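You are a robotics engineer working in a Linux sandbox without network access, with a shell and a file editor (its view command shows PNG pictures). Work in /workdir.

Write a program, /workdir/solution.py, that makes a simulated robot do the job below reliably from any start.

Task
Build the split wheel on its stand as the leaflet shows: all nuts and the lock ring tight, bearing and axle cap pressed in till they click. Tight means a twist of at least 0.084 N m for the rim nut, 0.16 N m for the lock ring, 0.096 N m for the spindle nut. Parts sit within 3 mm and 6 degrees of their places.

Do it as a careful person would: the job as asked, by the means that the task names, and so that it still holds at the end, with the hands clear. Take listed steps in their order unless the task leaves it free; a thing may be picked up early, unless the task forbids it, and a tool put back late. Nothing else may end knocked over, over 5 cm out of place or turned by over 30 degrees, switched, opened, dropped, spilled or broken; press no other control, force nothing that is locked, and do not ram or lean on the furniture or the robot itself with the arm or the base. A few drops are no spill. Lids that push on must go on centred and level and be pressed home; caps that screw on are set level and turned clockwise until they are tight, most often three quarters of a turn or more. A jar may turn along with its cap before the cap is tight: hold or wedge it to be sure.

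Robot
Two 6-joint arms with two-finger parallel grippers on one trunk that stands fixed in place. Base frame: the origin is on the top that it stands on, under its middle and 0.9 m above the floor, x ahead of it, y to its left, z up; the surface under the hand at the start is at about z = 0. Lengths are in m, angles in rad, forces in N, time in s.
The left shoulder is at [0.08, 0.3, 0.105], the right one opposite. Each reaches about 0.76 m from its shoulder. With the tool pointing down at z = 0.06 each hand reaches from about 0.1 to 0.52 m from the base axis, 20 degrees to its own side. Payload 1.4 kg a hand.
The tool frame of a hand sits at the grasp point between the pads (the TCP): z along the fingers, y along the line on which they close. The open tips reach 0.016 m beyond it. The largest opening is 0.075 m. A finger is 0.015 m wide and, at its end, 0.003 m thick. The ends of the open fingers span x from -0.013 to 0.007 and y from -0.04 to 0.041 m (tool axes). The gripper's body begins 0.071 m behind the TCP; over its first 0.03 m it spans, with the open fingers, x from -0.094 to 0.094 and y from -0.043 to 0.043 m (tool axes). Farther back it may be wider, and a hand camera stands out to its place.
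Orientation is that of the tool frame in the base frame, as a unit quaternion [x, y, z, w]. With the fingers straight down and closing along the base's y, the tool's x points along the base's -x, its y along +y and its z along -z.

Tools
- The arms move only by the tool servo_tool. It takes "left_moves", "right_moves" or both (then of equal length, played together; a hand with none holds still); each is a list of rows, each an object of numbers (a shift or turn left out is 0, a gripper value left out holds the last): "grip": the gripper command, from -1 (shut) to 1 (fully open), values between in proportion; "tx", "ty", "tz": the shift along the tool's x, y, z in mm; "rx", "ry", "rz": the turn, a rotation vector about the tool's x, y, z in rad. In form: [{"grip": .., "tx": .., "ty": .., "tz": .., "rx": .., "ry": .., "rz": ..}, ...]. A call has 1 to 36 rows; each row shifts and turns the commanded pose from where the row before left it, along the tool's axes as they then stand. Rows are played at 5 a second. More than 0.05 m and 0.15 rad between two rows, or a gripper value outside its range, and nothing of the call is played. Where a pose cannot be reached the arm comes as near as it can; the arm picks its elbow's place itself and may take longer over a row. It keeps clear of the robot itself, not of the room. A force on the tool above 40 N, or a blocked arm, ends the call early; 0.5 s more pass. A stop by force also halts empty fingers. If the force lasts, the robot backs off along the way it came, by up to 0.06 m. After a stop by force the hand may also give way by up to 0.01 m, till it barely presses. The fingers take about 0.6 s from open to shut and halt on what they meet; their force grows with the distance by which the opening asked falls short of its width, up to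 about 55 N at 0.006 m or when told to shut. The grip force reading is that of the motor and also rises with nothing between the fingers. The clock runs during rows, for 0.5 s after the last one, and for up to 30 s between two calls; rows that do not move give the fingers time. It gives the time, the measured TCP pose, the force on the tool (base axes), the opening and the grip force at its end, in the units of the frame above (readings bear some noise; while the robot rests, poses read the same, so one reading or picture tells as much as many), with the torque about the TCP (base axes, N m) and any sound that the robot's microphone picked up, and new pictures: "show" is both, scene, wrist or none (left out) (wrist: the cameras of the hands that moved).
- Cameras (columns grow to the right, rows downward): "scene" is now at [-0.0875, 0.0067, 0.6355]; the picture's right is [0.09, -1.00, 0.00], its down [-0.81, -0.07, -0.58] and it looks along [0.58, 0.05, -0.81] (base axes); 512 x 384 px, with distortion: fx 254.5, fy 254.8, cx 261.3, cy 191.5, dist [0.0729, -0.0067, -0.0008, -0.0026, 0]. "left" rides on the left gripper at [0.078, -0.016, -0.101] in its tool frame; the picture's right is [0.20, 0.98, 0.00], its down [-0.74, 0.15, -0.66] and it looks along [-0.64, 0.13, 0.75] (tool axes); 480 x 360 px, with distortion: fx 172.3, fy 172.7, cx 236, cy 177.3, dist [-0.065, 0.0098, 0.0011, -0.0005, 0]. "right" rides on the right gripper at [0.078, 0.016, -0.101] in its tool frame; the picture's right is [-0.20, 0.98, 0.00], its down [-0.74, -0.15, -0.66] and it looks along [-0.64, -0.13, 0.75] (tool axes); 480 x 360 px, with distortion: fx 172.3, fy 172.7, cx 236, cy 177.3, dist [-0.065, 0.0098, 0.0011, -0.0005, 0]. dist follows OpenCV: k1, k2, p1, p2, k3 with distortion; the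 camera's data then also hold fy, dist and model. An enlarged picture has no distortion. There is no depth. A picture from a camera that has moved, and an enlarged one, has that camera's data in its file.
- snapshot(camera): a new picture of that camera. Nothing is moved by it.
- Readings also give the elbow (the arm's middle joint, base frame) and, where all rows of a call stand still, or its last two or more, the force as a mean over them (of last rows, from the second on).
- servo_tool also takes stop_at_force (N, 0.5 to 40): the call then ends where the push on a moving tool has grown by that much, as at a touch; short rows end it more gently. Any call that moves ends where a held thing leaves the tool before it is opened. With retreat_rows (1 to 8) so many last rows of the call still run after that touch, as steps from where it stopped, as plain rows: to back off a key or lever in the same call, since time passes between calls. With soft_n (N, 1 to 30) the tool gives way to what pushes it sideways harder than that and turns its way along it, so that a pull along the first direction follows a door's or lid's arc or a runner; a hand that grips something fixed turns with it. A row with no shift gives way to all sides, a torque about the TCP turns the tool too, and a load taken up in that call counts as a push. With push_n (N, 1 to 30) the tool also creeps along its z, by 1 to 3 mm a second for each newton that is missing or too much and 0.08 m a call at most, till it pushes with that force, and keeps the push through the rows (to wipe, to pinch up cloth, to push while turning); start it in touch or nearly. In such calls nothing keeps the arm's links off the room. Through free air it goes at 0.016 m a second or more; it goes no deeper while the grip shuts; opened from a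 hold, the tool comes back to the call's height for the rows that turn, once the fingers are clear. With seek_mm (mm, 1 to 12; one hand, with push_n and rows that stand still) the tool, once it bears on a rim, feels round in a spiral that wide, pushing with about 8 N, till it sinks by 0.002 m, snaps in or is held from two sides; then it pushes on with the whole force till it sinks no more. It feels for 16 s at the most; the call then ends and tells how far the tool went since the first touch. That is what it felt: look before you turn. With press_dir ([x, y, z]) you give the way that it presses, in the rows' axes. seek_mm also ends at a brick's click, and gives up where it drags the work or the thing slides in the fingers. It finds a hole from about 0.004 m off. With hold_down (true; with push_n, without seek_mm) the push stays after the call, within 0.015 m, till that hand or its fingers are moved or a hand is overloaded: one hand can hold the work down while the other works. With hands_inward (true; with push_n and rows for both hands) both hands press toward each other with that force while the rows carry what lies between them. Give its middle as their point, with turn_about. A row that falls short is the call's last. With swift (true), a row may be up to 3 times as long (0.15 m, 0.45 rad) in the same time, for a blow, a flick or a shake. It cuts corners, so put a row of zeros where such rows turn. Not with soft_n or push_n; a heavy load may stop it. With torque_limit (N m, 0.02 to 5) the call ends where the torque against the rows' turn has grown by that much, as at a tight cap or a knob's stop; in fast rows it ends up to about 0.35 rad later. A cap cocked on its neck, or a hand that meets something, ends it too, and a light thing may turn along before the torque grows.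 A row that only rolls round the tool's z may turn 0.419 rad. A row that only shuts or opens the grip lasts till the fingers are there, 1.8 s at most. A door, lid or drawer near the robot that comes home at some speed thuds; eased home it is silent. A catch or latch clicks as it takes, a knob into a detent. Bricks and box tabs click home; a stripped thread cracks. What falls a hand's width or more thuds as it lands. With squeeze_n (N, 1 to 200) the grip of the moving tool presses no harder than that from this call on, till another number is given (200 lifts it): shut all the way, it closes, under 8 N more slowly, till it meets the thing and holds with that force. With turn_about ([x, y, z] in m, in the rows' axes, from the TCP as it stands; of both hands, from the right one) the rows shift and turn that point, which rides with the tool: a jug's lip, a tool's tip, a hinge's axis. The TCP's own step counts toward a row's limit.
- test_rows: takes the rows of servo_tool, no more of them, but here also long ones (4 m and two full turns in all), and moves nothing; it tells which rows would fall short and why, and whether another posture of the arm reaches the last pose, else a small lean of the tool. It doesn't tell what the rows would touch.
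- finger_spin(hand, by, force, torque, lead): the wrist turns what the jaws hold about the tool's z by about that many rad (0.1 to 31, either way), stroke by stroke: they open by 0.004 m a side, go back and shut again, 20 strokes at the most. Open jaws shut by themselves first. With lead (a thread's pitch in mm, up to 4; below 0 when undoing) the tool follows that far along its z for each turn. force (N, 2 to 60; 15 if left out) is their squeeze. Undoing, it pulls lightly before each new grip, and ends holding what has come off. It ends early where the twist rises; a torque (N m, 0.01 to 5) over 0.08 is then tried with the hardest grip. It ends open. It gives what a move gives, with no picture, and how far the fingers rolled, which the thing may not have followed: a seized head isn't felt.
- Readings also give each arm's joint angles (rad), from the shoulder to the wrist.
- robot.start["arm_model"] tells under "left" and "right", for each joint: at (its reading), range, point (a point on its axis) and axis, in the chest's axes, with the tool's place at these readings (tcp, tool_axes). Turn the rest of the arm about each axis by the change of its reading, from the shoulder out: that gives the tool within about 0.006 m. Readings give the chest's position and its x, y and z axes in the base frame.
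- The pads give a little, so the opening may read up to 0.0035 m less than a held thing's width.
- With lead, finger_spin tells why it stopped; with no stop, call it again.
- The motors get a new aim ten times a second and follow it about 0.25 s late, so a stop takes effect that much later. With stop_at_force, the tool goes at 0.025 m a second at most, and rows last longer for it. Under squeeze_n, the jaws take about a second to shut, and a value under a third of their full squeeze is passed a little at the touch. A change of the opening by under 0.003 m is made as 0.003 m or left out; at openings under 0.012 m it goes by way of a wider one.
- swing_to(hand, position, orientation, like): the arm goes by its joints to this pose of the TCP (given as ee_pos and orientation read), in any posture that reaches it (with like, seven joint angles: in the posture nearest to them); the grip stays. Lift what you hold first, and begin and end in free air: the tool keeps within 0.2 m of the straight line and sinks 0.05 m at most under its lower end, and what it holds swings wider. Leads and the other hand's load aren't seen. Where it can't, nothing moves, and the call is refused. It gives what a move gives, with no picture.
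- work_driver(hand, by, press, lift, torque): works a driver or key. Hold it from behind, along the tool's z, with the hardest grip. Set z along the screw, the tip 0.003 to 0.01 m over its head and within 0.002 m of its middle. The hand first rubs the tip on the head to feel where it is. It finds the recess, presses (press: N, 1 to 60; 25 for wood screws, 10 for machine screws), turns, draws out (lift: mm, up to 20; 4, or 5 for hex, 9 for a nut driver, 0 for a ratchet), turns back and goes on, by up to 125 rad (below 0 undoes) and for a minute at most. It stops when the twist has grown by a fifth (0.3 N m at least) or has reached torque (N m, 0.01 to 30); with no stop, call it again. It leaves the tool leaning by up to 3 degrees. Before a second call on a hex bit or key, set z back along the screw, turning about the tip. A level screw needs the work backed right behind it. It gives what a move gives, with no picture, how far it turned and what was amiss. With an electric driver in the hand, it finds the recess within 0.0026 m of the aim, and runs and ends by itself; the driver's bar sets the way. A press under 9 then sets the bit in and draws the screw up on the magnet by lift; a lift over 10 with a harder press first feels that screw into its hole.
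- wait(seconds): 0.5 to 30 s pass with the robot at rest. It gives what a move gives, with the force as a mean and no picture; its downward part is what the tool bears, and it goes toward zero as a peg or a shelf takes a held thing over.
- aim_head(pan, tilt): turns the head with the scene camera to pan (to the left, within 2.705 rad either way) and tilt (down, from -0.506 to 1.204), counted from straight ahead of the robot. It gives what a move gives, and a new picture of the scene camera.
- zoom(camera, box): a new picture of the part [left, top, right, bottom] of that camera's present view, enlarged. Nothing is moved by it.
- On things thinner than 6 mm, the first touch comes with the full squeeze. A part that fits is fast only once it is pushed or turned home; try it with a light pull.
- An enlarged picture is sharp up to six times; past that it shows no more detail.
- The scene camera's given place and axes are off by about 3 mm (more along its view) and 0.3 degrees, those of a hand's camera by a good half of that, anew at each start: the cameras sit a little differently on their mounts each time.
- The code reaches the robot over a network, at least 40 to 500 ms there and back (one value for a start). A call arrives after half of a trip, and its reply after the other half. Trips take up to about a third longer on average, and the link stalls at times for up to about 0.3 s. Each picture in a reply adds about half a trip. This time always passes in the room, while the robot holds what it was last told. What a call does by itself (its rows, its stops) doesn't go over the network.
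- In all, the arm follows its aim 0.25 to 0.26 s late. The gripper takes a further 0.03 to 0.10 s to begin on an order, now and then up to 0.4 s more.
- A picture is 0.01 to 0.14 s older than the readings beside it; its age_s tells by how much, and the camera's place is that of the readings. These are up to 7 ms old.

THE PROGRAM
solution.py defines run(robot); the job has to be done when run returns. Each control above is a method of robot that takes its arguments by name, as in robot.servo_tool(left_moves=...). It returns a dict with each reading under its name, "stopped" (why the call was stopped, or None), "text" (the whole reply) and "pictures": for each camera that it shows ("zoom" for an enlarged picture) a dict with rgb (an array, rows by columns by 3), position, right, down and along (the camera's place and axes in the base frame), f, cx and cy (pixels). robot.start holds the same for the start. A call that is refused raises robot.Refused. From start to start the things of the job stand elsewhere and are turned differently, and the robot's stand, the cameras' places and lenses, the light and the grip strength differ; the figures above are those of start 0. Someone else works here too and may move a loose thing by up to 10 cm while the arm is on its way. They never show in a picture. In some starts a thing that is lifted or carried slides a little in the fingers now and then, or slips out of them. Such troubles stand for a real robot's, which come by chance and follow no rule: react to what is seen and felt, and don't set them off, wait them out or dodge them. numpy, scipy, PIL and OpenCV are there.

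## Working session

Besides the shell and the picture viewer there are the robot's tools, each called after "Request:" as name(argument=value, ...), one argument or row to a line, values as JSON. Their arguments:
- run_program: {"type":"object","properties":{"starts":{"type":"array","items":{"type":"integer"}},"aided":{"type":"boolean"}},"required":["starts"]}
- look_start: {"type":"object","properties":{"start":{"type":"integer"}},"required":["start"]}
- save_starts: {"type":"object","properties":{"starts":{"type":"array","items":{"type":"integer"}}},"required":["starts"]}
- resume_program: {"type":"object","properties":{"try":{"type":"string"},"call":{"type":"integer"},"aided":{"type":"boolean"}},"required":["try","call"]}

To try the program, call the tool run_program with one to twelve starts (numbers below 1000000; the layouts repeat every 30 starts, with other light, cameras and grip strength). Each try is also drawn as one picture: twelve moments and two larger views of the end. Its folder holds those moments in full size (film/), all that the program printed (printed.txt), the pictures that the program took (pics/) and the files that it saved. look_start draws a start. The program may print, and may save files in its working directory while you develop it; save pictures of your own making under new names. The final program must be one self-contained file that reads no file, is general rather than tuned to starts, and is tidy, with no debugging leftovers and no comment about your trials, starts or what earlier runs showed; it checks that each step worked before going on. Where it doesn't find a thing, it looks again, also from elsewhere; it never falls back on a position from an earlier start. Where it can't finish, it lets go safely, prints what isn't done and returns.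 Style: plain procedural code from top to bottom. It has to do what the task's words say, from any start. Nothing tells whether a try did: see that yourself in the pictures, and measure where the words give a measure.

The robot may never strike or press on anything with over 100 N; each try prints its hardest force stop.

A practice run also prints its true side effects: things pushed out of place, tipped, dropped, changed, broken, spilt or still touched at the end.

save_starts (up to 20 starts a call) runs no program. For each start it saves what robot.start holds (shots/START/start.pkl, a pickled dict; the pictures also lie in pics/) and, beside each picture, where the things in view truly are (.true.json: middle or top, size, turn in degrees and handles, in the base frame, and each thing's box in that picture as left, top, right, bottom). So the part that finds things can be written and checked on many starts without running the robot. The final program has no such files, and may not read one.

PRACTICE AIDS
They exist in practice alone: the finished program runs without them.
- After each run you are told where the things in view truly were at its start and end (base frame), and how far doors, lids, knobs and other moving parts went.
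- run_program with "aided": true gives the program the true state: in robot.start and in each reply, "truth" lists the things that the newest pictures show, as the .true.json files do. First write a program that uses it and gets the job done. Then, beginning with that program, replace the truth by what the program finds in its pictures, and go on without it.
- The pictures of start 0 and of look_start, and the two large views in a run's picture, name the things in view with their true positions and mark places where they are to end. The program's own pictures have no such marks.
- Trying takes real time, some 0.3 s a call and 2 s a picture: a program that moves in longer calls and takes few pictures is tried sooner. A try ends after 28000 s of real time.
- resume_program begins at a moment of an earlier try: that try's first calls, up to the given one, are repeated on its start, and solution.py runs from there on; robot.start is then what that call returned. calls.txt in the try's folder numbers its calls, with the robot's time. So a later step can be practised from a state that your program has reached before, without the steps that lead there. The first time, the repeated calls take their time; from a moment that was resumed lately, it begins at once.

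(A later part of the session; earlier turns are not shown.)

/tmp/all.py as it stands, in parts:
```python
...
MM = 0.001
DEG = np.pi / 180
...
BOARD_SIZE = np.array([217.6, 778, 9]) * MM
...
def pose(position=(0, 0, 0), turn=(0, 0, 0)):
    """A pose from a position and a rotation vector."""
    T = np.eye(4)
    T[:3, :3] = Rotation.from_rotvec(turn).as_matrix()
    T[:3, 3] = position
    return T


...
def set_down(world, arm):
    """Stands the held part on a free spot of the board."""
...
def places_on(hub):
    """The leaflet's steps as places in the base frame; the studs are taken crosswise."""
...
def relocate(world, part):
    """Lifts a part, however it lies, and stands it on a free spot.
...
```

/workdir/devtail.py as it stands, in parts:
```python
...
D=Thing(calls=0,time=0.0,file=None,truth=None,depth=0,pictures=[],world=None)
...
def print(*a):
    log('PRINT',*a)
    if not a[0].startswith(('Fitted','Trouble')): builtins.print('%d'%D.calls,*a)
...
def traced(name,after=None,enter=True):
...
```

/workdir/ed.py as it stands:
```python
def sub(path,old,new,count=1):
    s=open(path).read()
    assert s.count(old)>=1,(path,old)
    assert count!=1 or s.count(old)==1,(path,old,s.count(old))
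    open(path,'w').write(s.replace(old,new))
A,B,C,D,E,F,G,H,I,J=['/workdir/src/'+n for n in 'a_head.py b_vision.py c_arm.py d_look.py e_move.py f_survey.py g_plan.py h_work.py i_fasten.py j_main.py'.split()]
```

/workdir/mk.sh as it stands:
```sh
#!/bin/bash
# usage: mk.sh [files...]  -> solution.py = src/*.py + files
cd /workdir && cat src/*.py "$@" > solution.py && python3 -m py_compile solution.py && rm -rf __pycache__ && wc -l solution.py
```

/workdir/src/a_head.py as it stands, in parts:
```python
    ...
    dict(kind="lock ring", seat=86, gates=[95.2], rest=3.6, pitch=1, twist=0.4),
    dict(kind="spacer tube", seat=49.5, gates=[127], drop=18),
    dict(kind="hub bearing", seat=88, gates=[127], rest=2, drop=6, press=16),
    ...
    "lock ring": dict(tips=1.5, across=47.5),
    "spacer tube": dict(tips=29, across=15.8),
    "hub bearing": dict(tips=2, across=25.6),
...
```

View /tmp/m1.png

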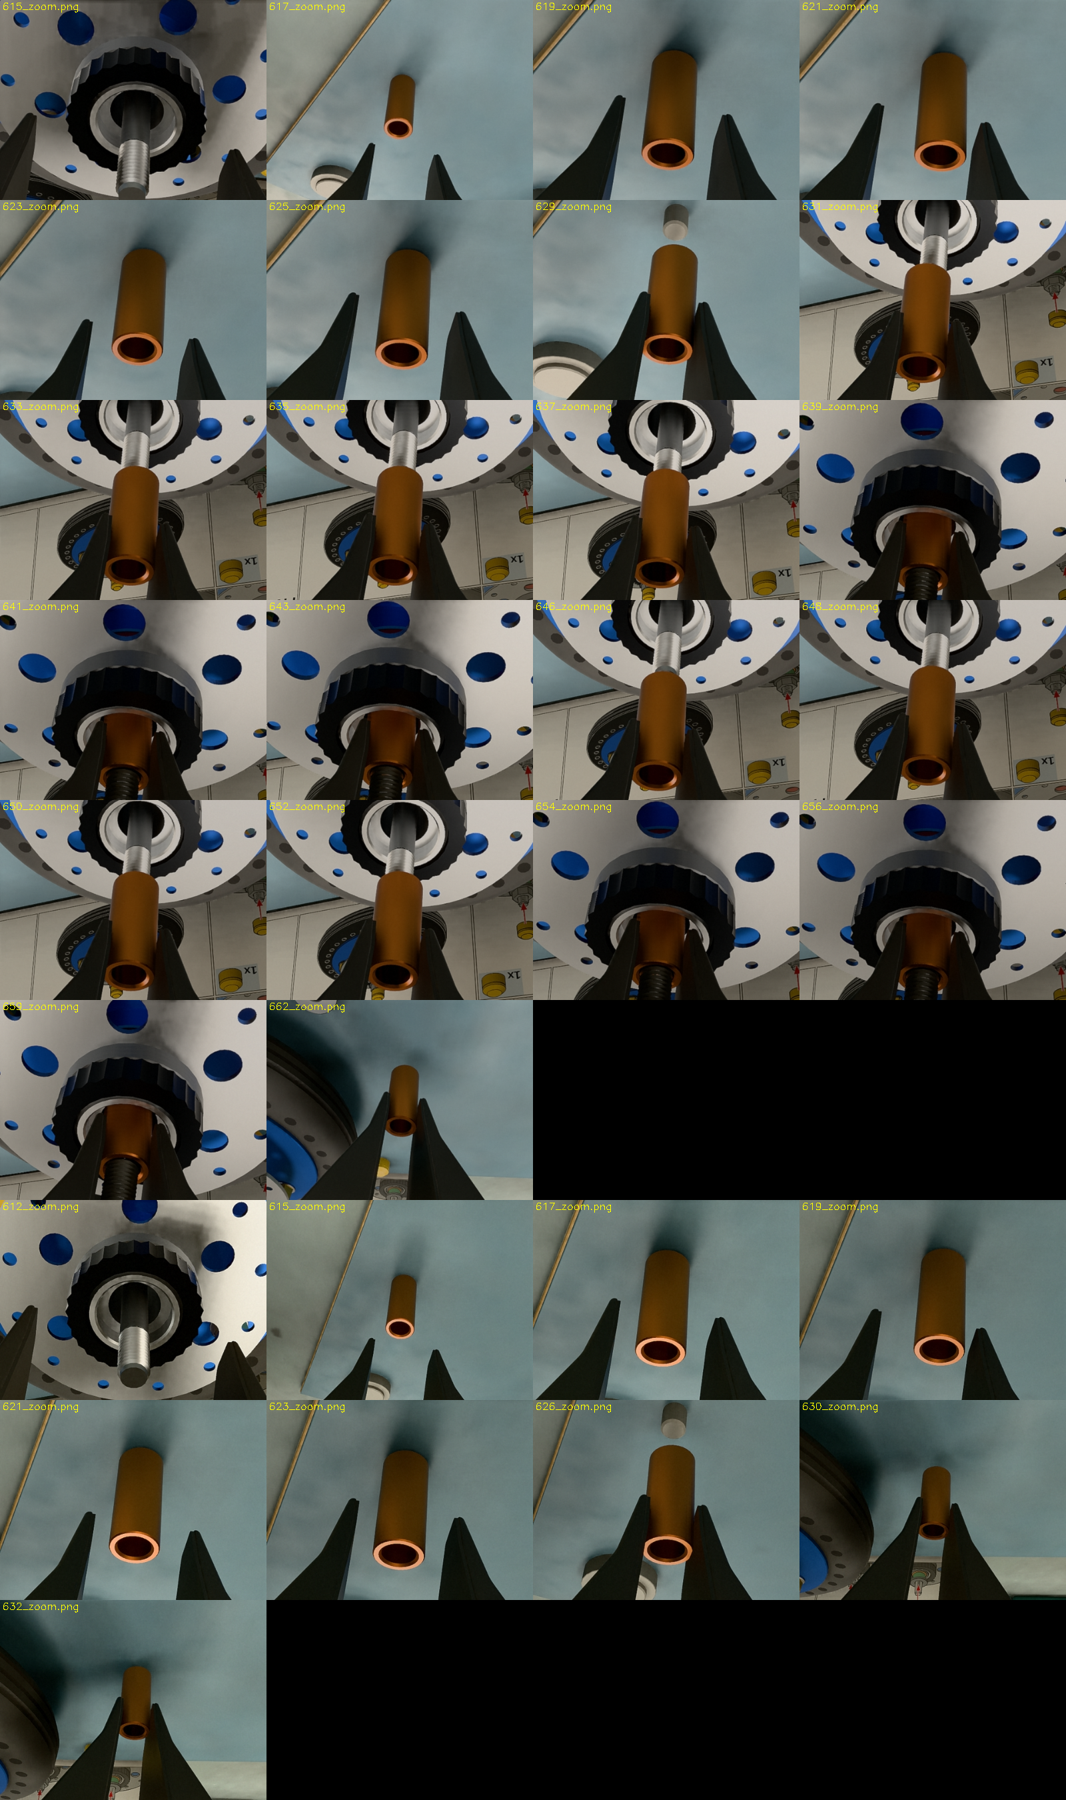

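```bash
cd /workdir && export OMP_NUM_THREADS=1 OPENBLAS_NUM_THREADS=1 && python3 - <<'E'
exec(open('ed.py').read())
sub(A,'gates=[127], drop=18)','gates=[127], drop=20)')
sub(A,'"spacer tube": dict(tips=29,','"spacer tube": dict(tips=30,')
E
cat > exp8.py <<'E'

CASES={0:[('rim nut',-45,96),('rim nut',-74,94)],1:[('rim nut',-35,106),('hub bearing',-80,98)],2:[('rim nut',-60,96),('axle spacer',-100,95)],
       3:[('rim nut',-25,112),('axle cap',40,102)],6:[('rim nut',-45,105),('wide washer',135,98)],7:[('rim nut',-60,92),('disc spacer',-125,102)]}
_persist8,_free8=persist,free_spots
traced('plan_nudge',None,False);traced('nudge')
_short8=short
def short(x): return _short8(x)+(' sink %.1f blind %d cost %.1f'%(x.sink*1000,x.blind,x.cost) if isinstance(x,Thing) and hasattr(x,'sink') else '')
def free_spots(world,arm):
    return (D.spot[None],np.zeros(1)) if getattr(D,'spot',None) is not None else _free8(world,arm)
def free_step(world,part,place):
    if part.state=='held': set_down(world,world.arm);return True
    relocate(world,part);return part.state=='loose'
def persist(world,step,part,place):
    if step is clear_step: return _persist8(world,step,part,place)
    if part.kind!='tyre': return
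    parts=[];places=places_on(world.hub.pose)
    for kind,az,r in CASES[D.start]:
        p=next(p for p in world.parts if p.kind==kind and all(p is not o for o in parts));parts.append(p)
        D.spot=np.r_[world.hub.pose[:2,3]+r*MM*np.array([np.cos(az*DEG),np.sin(az*DEG)]),BOARD_SIZE[2]]
        try: _persist8(world,free_step,p,next(q for q in places if q.kind==kind))
        except Setback as e: print('EXP setup failed',kind,e)
    D.spot=None;_persist8(world,step,part,place)
    for p in parts:
        try: _persist8(world,free_step,p,next(q for q in places if q.kind==p.kind));print('EXP freed',p.kind)
        except Setback as e: print('EXP failed',p.kind,e)
E
./mk.sh devtail.py; python3 mock.py 3 2>&1 | tail -2; grep -c RESULT /tmp/mock3/log.txt; ./mk.sh devtail.py exp8.py; for s in 0 3; do python3 mock.py $s 2>&1 | tail -8 | cut -c1-200; grep -h "plan_nudge" /tmp/mock$s/log.txt | head -3; done
```

```text
2402 solution.py
end 595 1208.3999999999946
sim time 1208.3999999999946 cpu 105.738365650177
20
2427 solution.py
 8):
                                ^^^^^^^^^^
AttributeError: 'types.SimpleNamespace' object has no attribute 'tones'

end 92 156.20000000000002
sim time 157.00000000000003 cpu 40.68733859062195
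  78  123.0  =plan_nudge rim nut -> nudge right [377.9 16.0 35.2] yaw 18 lean 58 by [0.00 -39.0 0.00] sink 6.0 blind 0 cost 15.9  6.5s
46 EXP setup failed rim nut the rim nut could not be fitted
54 EXP setup failed axle cap the axle cap could not be fitted
94 EXP freed rim nut
108 EXP freed axle cap
end 109 182.00000000000006
sim time 182.00000000000006 cpu 48.74856376647949
```

```bash
cd /workdir; ls; ls runs | tail -20; cat mk.sh; cat exp8.py; cat devtail.py; wc -l src/*.py
```

```text
an.py
ba.py
col.py
cov.py
cov2.py
cov3.py
dev.py
devtail.py
dv.py
ed.py
exp1.py
exp2.py
exp3.py
exp4.py
exp5.py
exp6.py
exp7.py
exp8.py
final_v1.py
final_v2.py
fnd.py
kin.py
mk.sh
mock.py
mont.py
pics
rs.py
runs
shots
solution.py
src
src_v1
src_v2
src_v3
src_v4
src_v5
src_v6
src_v7
src_v8
srv.py
start0
stress.py
t1.py
t2.py
t3.py
t4.py
t5.py
t6.py
trk.py
tw.py
018_start24
018_start25
018_start26
018_start27
018_start28
018_start29
018_start44
018_start47
022_start113
022_start117
022_start129
022_start130
022_start131
022_start133
022_start143
022_start144
022_start150
022_start152
022_start159
022_start27
#!/bin/bash
# usage: mk.sh [files...]  -> solution.py = src/*.py + files
cd /workdir && cat src/*.py "$@" > solution.py && python3 -m py_compile solution.py && rm -rf __pycache__ && wc -l solution.py

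CASES={0:[('rim nut',-45,96),('rim nut',-74,94)],1:[('rim nut',-35,106),('hub bearing',-80,98)],2:[('rim nut',-60,96),('axle spacer',-100,95)],
       3:[('rim nut',-25,112),('axle cap',40,102)],6:[('rim nut',-45,105),('wide washer',135,98)],7:[('rim nut',-60,92),('disc spacer',-125,102)]}
_persist8,_free8=persist,free_spots
traced('plan_nudge',None,False);traced('nudge')
_short8=short
def short(x): return _short8(x)+(' sink %.1f blind %d cost %.1f'%(x.sink*1000,x.blind,x.cost) if isinstance(x,Thing) and hasattr(x,'sink') else '')
def free_spots(world,arm):
    return (D.spot[None],np.zeros(1)) if getattr(D,'spot',None) is not None else _free8(world,arm)
def free_step(world,part,place):
    if part.state=='held': set_down(world,world.arm);return True
    relocate(world,part);return part.state=='loose'
def persist(world,step,part,place):
    if step is clear_step: return _persist8(world,step,part,place)
    if part.kind!='tyre': return
    parts=[];places=places_on(world.hub.pose)
    for kind,az,r in CASES[D.start]:
        p=next(p for p in world.parts if p.kind==kind and all(p is not o for o in parts));parts.append(p)
        D.spot=np.r_[world.hub.pose[:2,3]+r*MM*np.array([np.cos(az*DEG),np.sin(az*DEG)]),BOARD_SIZE[2]]
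        try: _persist8(world,free_step,p,next(q for q in places if q.kind==kind))
        except Setback as e: print('EXP setup failed',kind,e)
    D.spot=None;_persist8(world,step,part,place)
    for p in parts:
        try: _persist8(world,free_step,p,next(q for q in places if q.kind==p.kind));print('EXP freed',p.kind)
        except Setback as e: print('EXP failed',p.kind,e)


# ================================================================ dev only
import pickle, time, traceback, builtins
np.set_printoptions(precision=2, suppress=True, linewidth=250, formatter={'float':lambda v:'%.2f'%v if abs(v)<0.995 else '%.1f'%v})
STARTS={254.5:0,219.5:1,217.9:2,213.0:3,194.9:4,206.7:5,206.9:6,235.1:7,207.9:8,193.5:9,185.2:10,240.7:11,200.6:12,196.0:13,199.0:14,206.4:15,207.2:16,198.5:17,216.7:18,244.1:19}
D=Thing(calls=0,time=0.0,file=None,truth=None,depth=0,pictures=[],world=None)
def mmdeg(x): return np.r_[x[:3]*1000,np.degrees(x[3:])]
def log(*a):
    if D.file is None: D.file=open('log.txt','a')
    builtins.print('%4d %6.1f'%(D.calls,D.time)+' '*D.depth,*a,file=D.file,flush=True)
def print(*a):
    log('PRINT',*a)
    if not a[0].startswith(('Fitted','Trouble')): builtins.print('%d'%D.calls,*a)
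class Spy:
    def __init__(s,robot): s._r=robot; s.start=robot.start; s.Refused=robot.Refused
    def __getattr__(s,name):
        f=getattr(s._r,name)
        def call(**k):
            try: r=f(**k)
            except s.Refused as e: log('REFUSED',name,e);raise
            D.calls+=1;D.time=r.get('time',D.time)
            if name in('zoom','snapshot'):
                D.picture=list(r['pictures'].values())[0];D.pictures=D.pictures[-9:]+[D.picture];D.truth=r.get('truth');return r
            hand='right' if 'right_moves' in k else 'left';rows=k.get(hand+'_moves',[])
            extra=[l for l in r['text'].split('\n') if not l.startswith(('left_','right_','time','chest','head','left joints','right joints')) and l.strip()]
            log('>',hand[0] if rows else name,len(rows),{a:b for a,b in k.items() if not a.endswith('moves')} or '','F',np.array(r[hand+'_wrist_force']),'Tq',np.array(r[hand+'_torque']),'w %.1f'%(r[hand+'_grip_width']*1000),'gf',r[hand+'_gripper_force'],'z %.1f'%(1000*r[hand+'_ee_pos'][2]),'q5,7',np.array(r[hand+'_joint angles'])[[4,6]],r['stopped'] or '',' | '.join(extra)[:300])
            return r
        return call
def frozen(world):
    r=world.robot;world.robot=None;lens=[a.lens for a in world.arms]
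    for a in world.arms: a.lens=None
    b=pickle.dumps(world);world.robot=r
    for a,l in zip(world.arms,lens): a.lens=l
    return b
def short(x):
    if isinstance(x,Thing): return getattr(x,'kind',None) or getattr(x,'name',None) or ('plan %s cost %.1f'%(x.arm.name,x.cost)+' pitch %.0f'%(lean(x.grasp@pose(turn=(0,np.pi,0)))/DEG)+' feels'*bool(x.feels) if hasattr(x,'grasp') else 'strokes %s %s'%(x.arm.name,np.degrees([x.pitch,x.first,x.last])) if hasattr(x,'first') else 'nudge %s %s lean %.0f by %s'%(x.arm.name,short(x.start),180-lean(x.start)/DEG,x.shift*1000) if hasattr(x,'shift') else '')
    if isinstance(x,np.ndarray): return '%s yaw %.0f'%(x[:3,3]*1000,heading(x)/DEG) if x.shape==(4,4) else str(mmdeg(x)) if x.shape==(6,) else str(x*1000) if x.shape==(3,) else ''
    if isinstance(x,tuple): return ' '.join(map(short,x))
    if isinstance(x,float): return '%.4g'%x
    return '' if callable(x) or isinstance(x,list) else str(x)
def traced(name,after=None,enter=True):
    f=globals()[name]
    def g(*a,**k):
        text=' '.join(filter(None,map(short,a)))+(' %s'%k if k else '');t=time.process_time()
        if enter: log(name.upper(),text)
        D.depth+=1
        try: r=f(*a,**k)
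        finally: D.depth-=1
        t=time.process_time()-t
        if after or not enter: log('='+name,'' if enter else text,'->',short(r),after(*a) if after else '','%.1fs'%t if t>1 and not enter else '')
        return r
    globals()[name]=g
def truth_of(kind,near=None):
    T=D.truth
    if not T: return ''
    things=T['things'] if isinstance(T,dict) and 'things' in T else T
    found=[t for t in things if kind in t['name']]
    if near is not None: found=sorted(found,key=lambda t:length(np.array(t['centre'])-near[:3,3]))[:1]
    return 'TRUTH '+' '.join('%s t%s y%s'%(np.array(t['centre'])*1000,t.get('tilt'),t.get('yaw')) for t in found)
def lagging(world,arm,target,*a): return 'miss %s lag %s'%(mmdeg(difference(target,tool_pose(arm))),mmdeg(difference(arm.aim,arm.reading))[:3])
def held_off(world,arm,place,*a): return 'off %s %s'%(mmdeg(difference(held_pose(arm),held_target(arm,place,0))),truth_of(place.kind,held_pose(arm)))
def part_off(world,part,place): return 'off %s %s'%(mmdeg(difference(part.pose,place.pose)),truth_of(part.kind,part.pose))
for n in('move','travel'): traced(n,lagging,False)
for n in('line_up','sink_to'): traced(n,held_off)
for n in('screw_down','press_home'): traced(n,part_off)
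for n in('take','let_go','set_down','deliver','feel_round','tighten','turn_stroke','back_off','relocate','locate','call_up','park','look_from_afar','home_in','withdraw'): traced(n)
for n in('plan_carry','plan_lift','plan_goal','plan_rest','plan_strokes','plan_press','calibrate_mount','find_board'): traced(n,None,False)
traced('swing',lambda w,arm,*a:'yaw %.1f lag %s'%(heading(tool_pose(arm))/DEG,mmdeg(difference(arm.aim,arm.reading))),False)
_match_view,_follow_grip,_look,_find_part,_scene_view=match_view,follow_grip,look,find_part,scene_view
def match_view(world,arm,view,part,doubt,slack):
    f=_match_view(world,arm,view,part,doubt,slack);D.fits=list(f.fits)
    D.note+=' m=%.2f n=%d dtool %s'%(f.match,f.count,mmdeg(difference(f.tool.pose,tool_pose(arm))))
    if part: g=f.fits[-1];D.note+=' | %s m=%.2f n=%d d %s %s'%(g.kind,g.match,g.count,mmdeg(difference(g.pose,part.pose)),truth_of(g.kind,g.pose))
    D.drawn=[(project(view,carried(g.pose,g.points)),(255,0,255)) for g in f.fits];return f
def follow_grip(world,arm,view):
    before=held_pose(arm);g=_follow_grip(world,arm,view)
    D.note+=' | held m=%.2f n=%d d %s%s'%(g.match,g.count,mmdeg(difference(g.pose,before)),' MOVED'*g.moved)
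    D.drawn.append((project(view,carried(g.pose,g.points)),(0,255,0)));return g
def save_picture(view,name,text):
    im=view.rgb.clip(0,255).astype(np.uint8)
    for uv,c in D.drawn:
        uv=np.rint(uv).astype(int).clip(0,np.array(im.shape[1::-1])-1);im[uv[:,1],uv[:,0]]=c
    cv2.putText(im,text,(3,14),0,0.45,(255,255,0),1);cv2.imwrite(name,im[...,::-1],[1,90])
def look(world,arm,part=None,doubt=None,about=None,least=100):
    state=frozen(world);D.note='';view=_look(world,arm,part,doubt,about,least)
    pickle.dump((state,arm.name,D.picture,[k for k,p in enumerate(world.parts) if p is part],doubt),open('v%04d.pkl'%D.calls,'wb'))
    log('look'+D.note,'' if view.placed else 'UNPLACED','UNSEEN' if part and not view.seen else '');save_picture(view,'v%04d.jpg'%D.calls,str(D.calls));return view
def scene_view(world,pan):
    view=_scene_view(world,pan);pickle.dump((frozen(world),D.pictures),open('s%04d.pkl'%D.calls,'wb'));D.drawn=[];save_picture(view,'s%04d.jpg'%D.calls,'');return view
def find_part(world,view,part,nests=()):
    t=time.process_time();ok=_find_part(world,view,part,nests)
    log('find',part.kind,ok and '%s lean %.0f %s'%(short(part.pose),lean(part.pose)/DEG,truth_of(part.kind,part.pose)),'%.1fs'%(time.process_time()-t));return ok
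_play,_press=play,press_home
def press_home(world,part,place):
    D.pressing=place
    try: _press(world,part,place)
    finally: D.pressing=None
def play(world,arm,aims,opening=None,**k):
    r=_play(world,arm,aims,opening,**k)
    if getattr(D,'pressing',None): log('  tip',(carried(tool_pose(arm),TIP*UP[None])[0]-D.pressing.pose[:3,3])*1000,'lean %.1f'%(180-lean(tool_pose(arm))/DEG),'lag',mmdeg(difference(arm.aim,arm.reading)),'q',np.degrees(arm.q))
    return r
_has_sunk=has_sunk
def has_sunk(arm,miss,slack):
    r=_has_sunk(arm,miss,slack);log('sunk?',r,mmdeg(miss));return r
_correct_height=correct_height
def correct_height(arm,height):
    log('correct_height %.1f'%((height-held_pose(arm)[2,3])*1000));_correct_height(arm,height)
_persist=persist
def persist(world,step,part,place):
    log('CHECKPOINT',part.kind);open('cp%04d.pkl'%D.calls,'wb').write(frozen(world));D.world=world
    _persist(world,step,part,place)
    log('RESULT',part.kind,mmdeg(difference(part.pose,place.pose)),truth_of(part.kind,part.pose))
_run=run
def run(robot):
    D.start=STARTS.get(round(robot.start['pictures']['scene']['f'],1),-1)
    if 'prepare' in globals(): prepare(D.start)
    try: _run(Spy(robot))
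    except Exception:
        log('CRASH',traceback.format_exc());builtins.print(traceback.format_exc()[-120:])
    builtins.print('end',D.calls,D.time)
   381 src/a_head.py
   250 src/b_vision.py
   152 src/c_arm.py
   127 src/d_look.py
   258 src/e_move.py
   288 src/f_survey.py
   279 src/g_plan.py
   263 src/h_work.py
   129 src/i_fasten.py
   154 src/j_main.py
  2281 total
```

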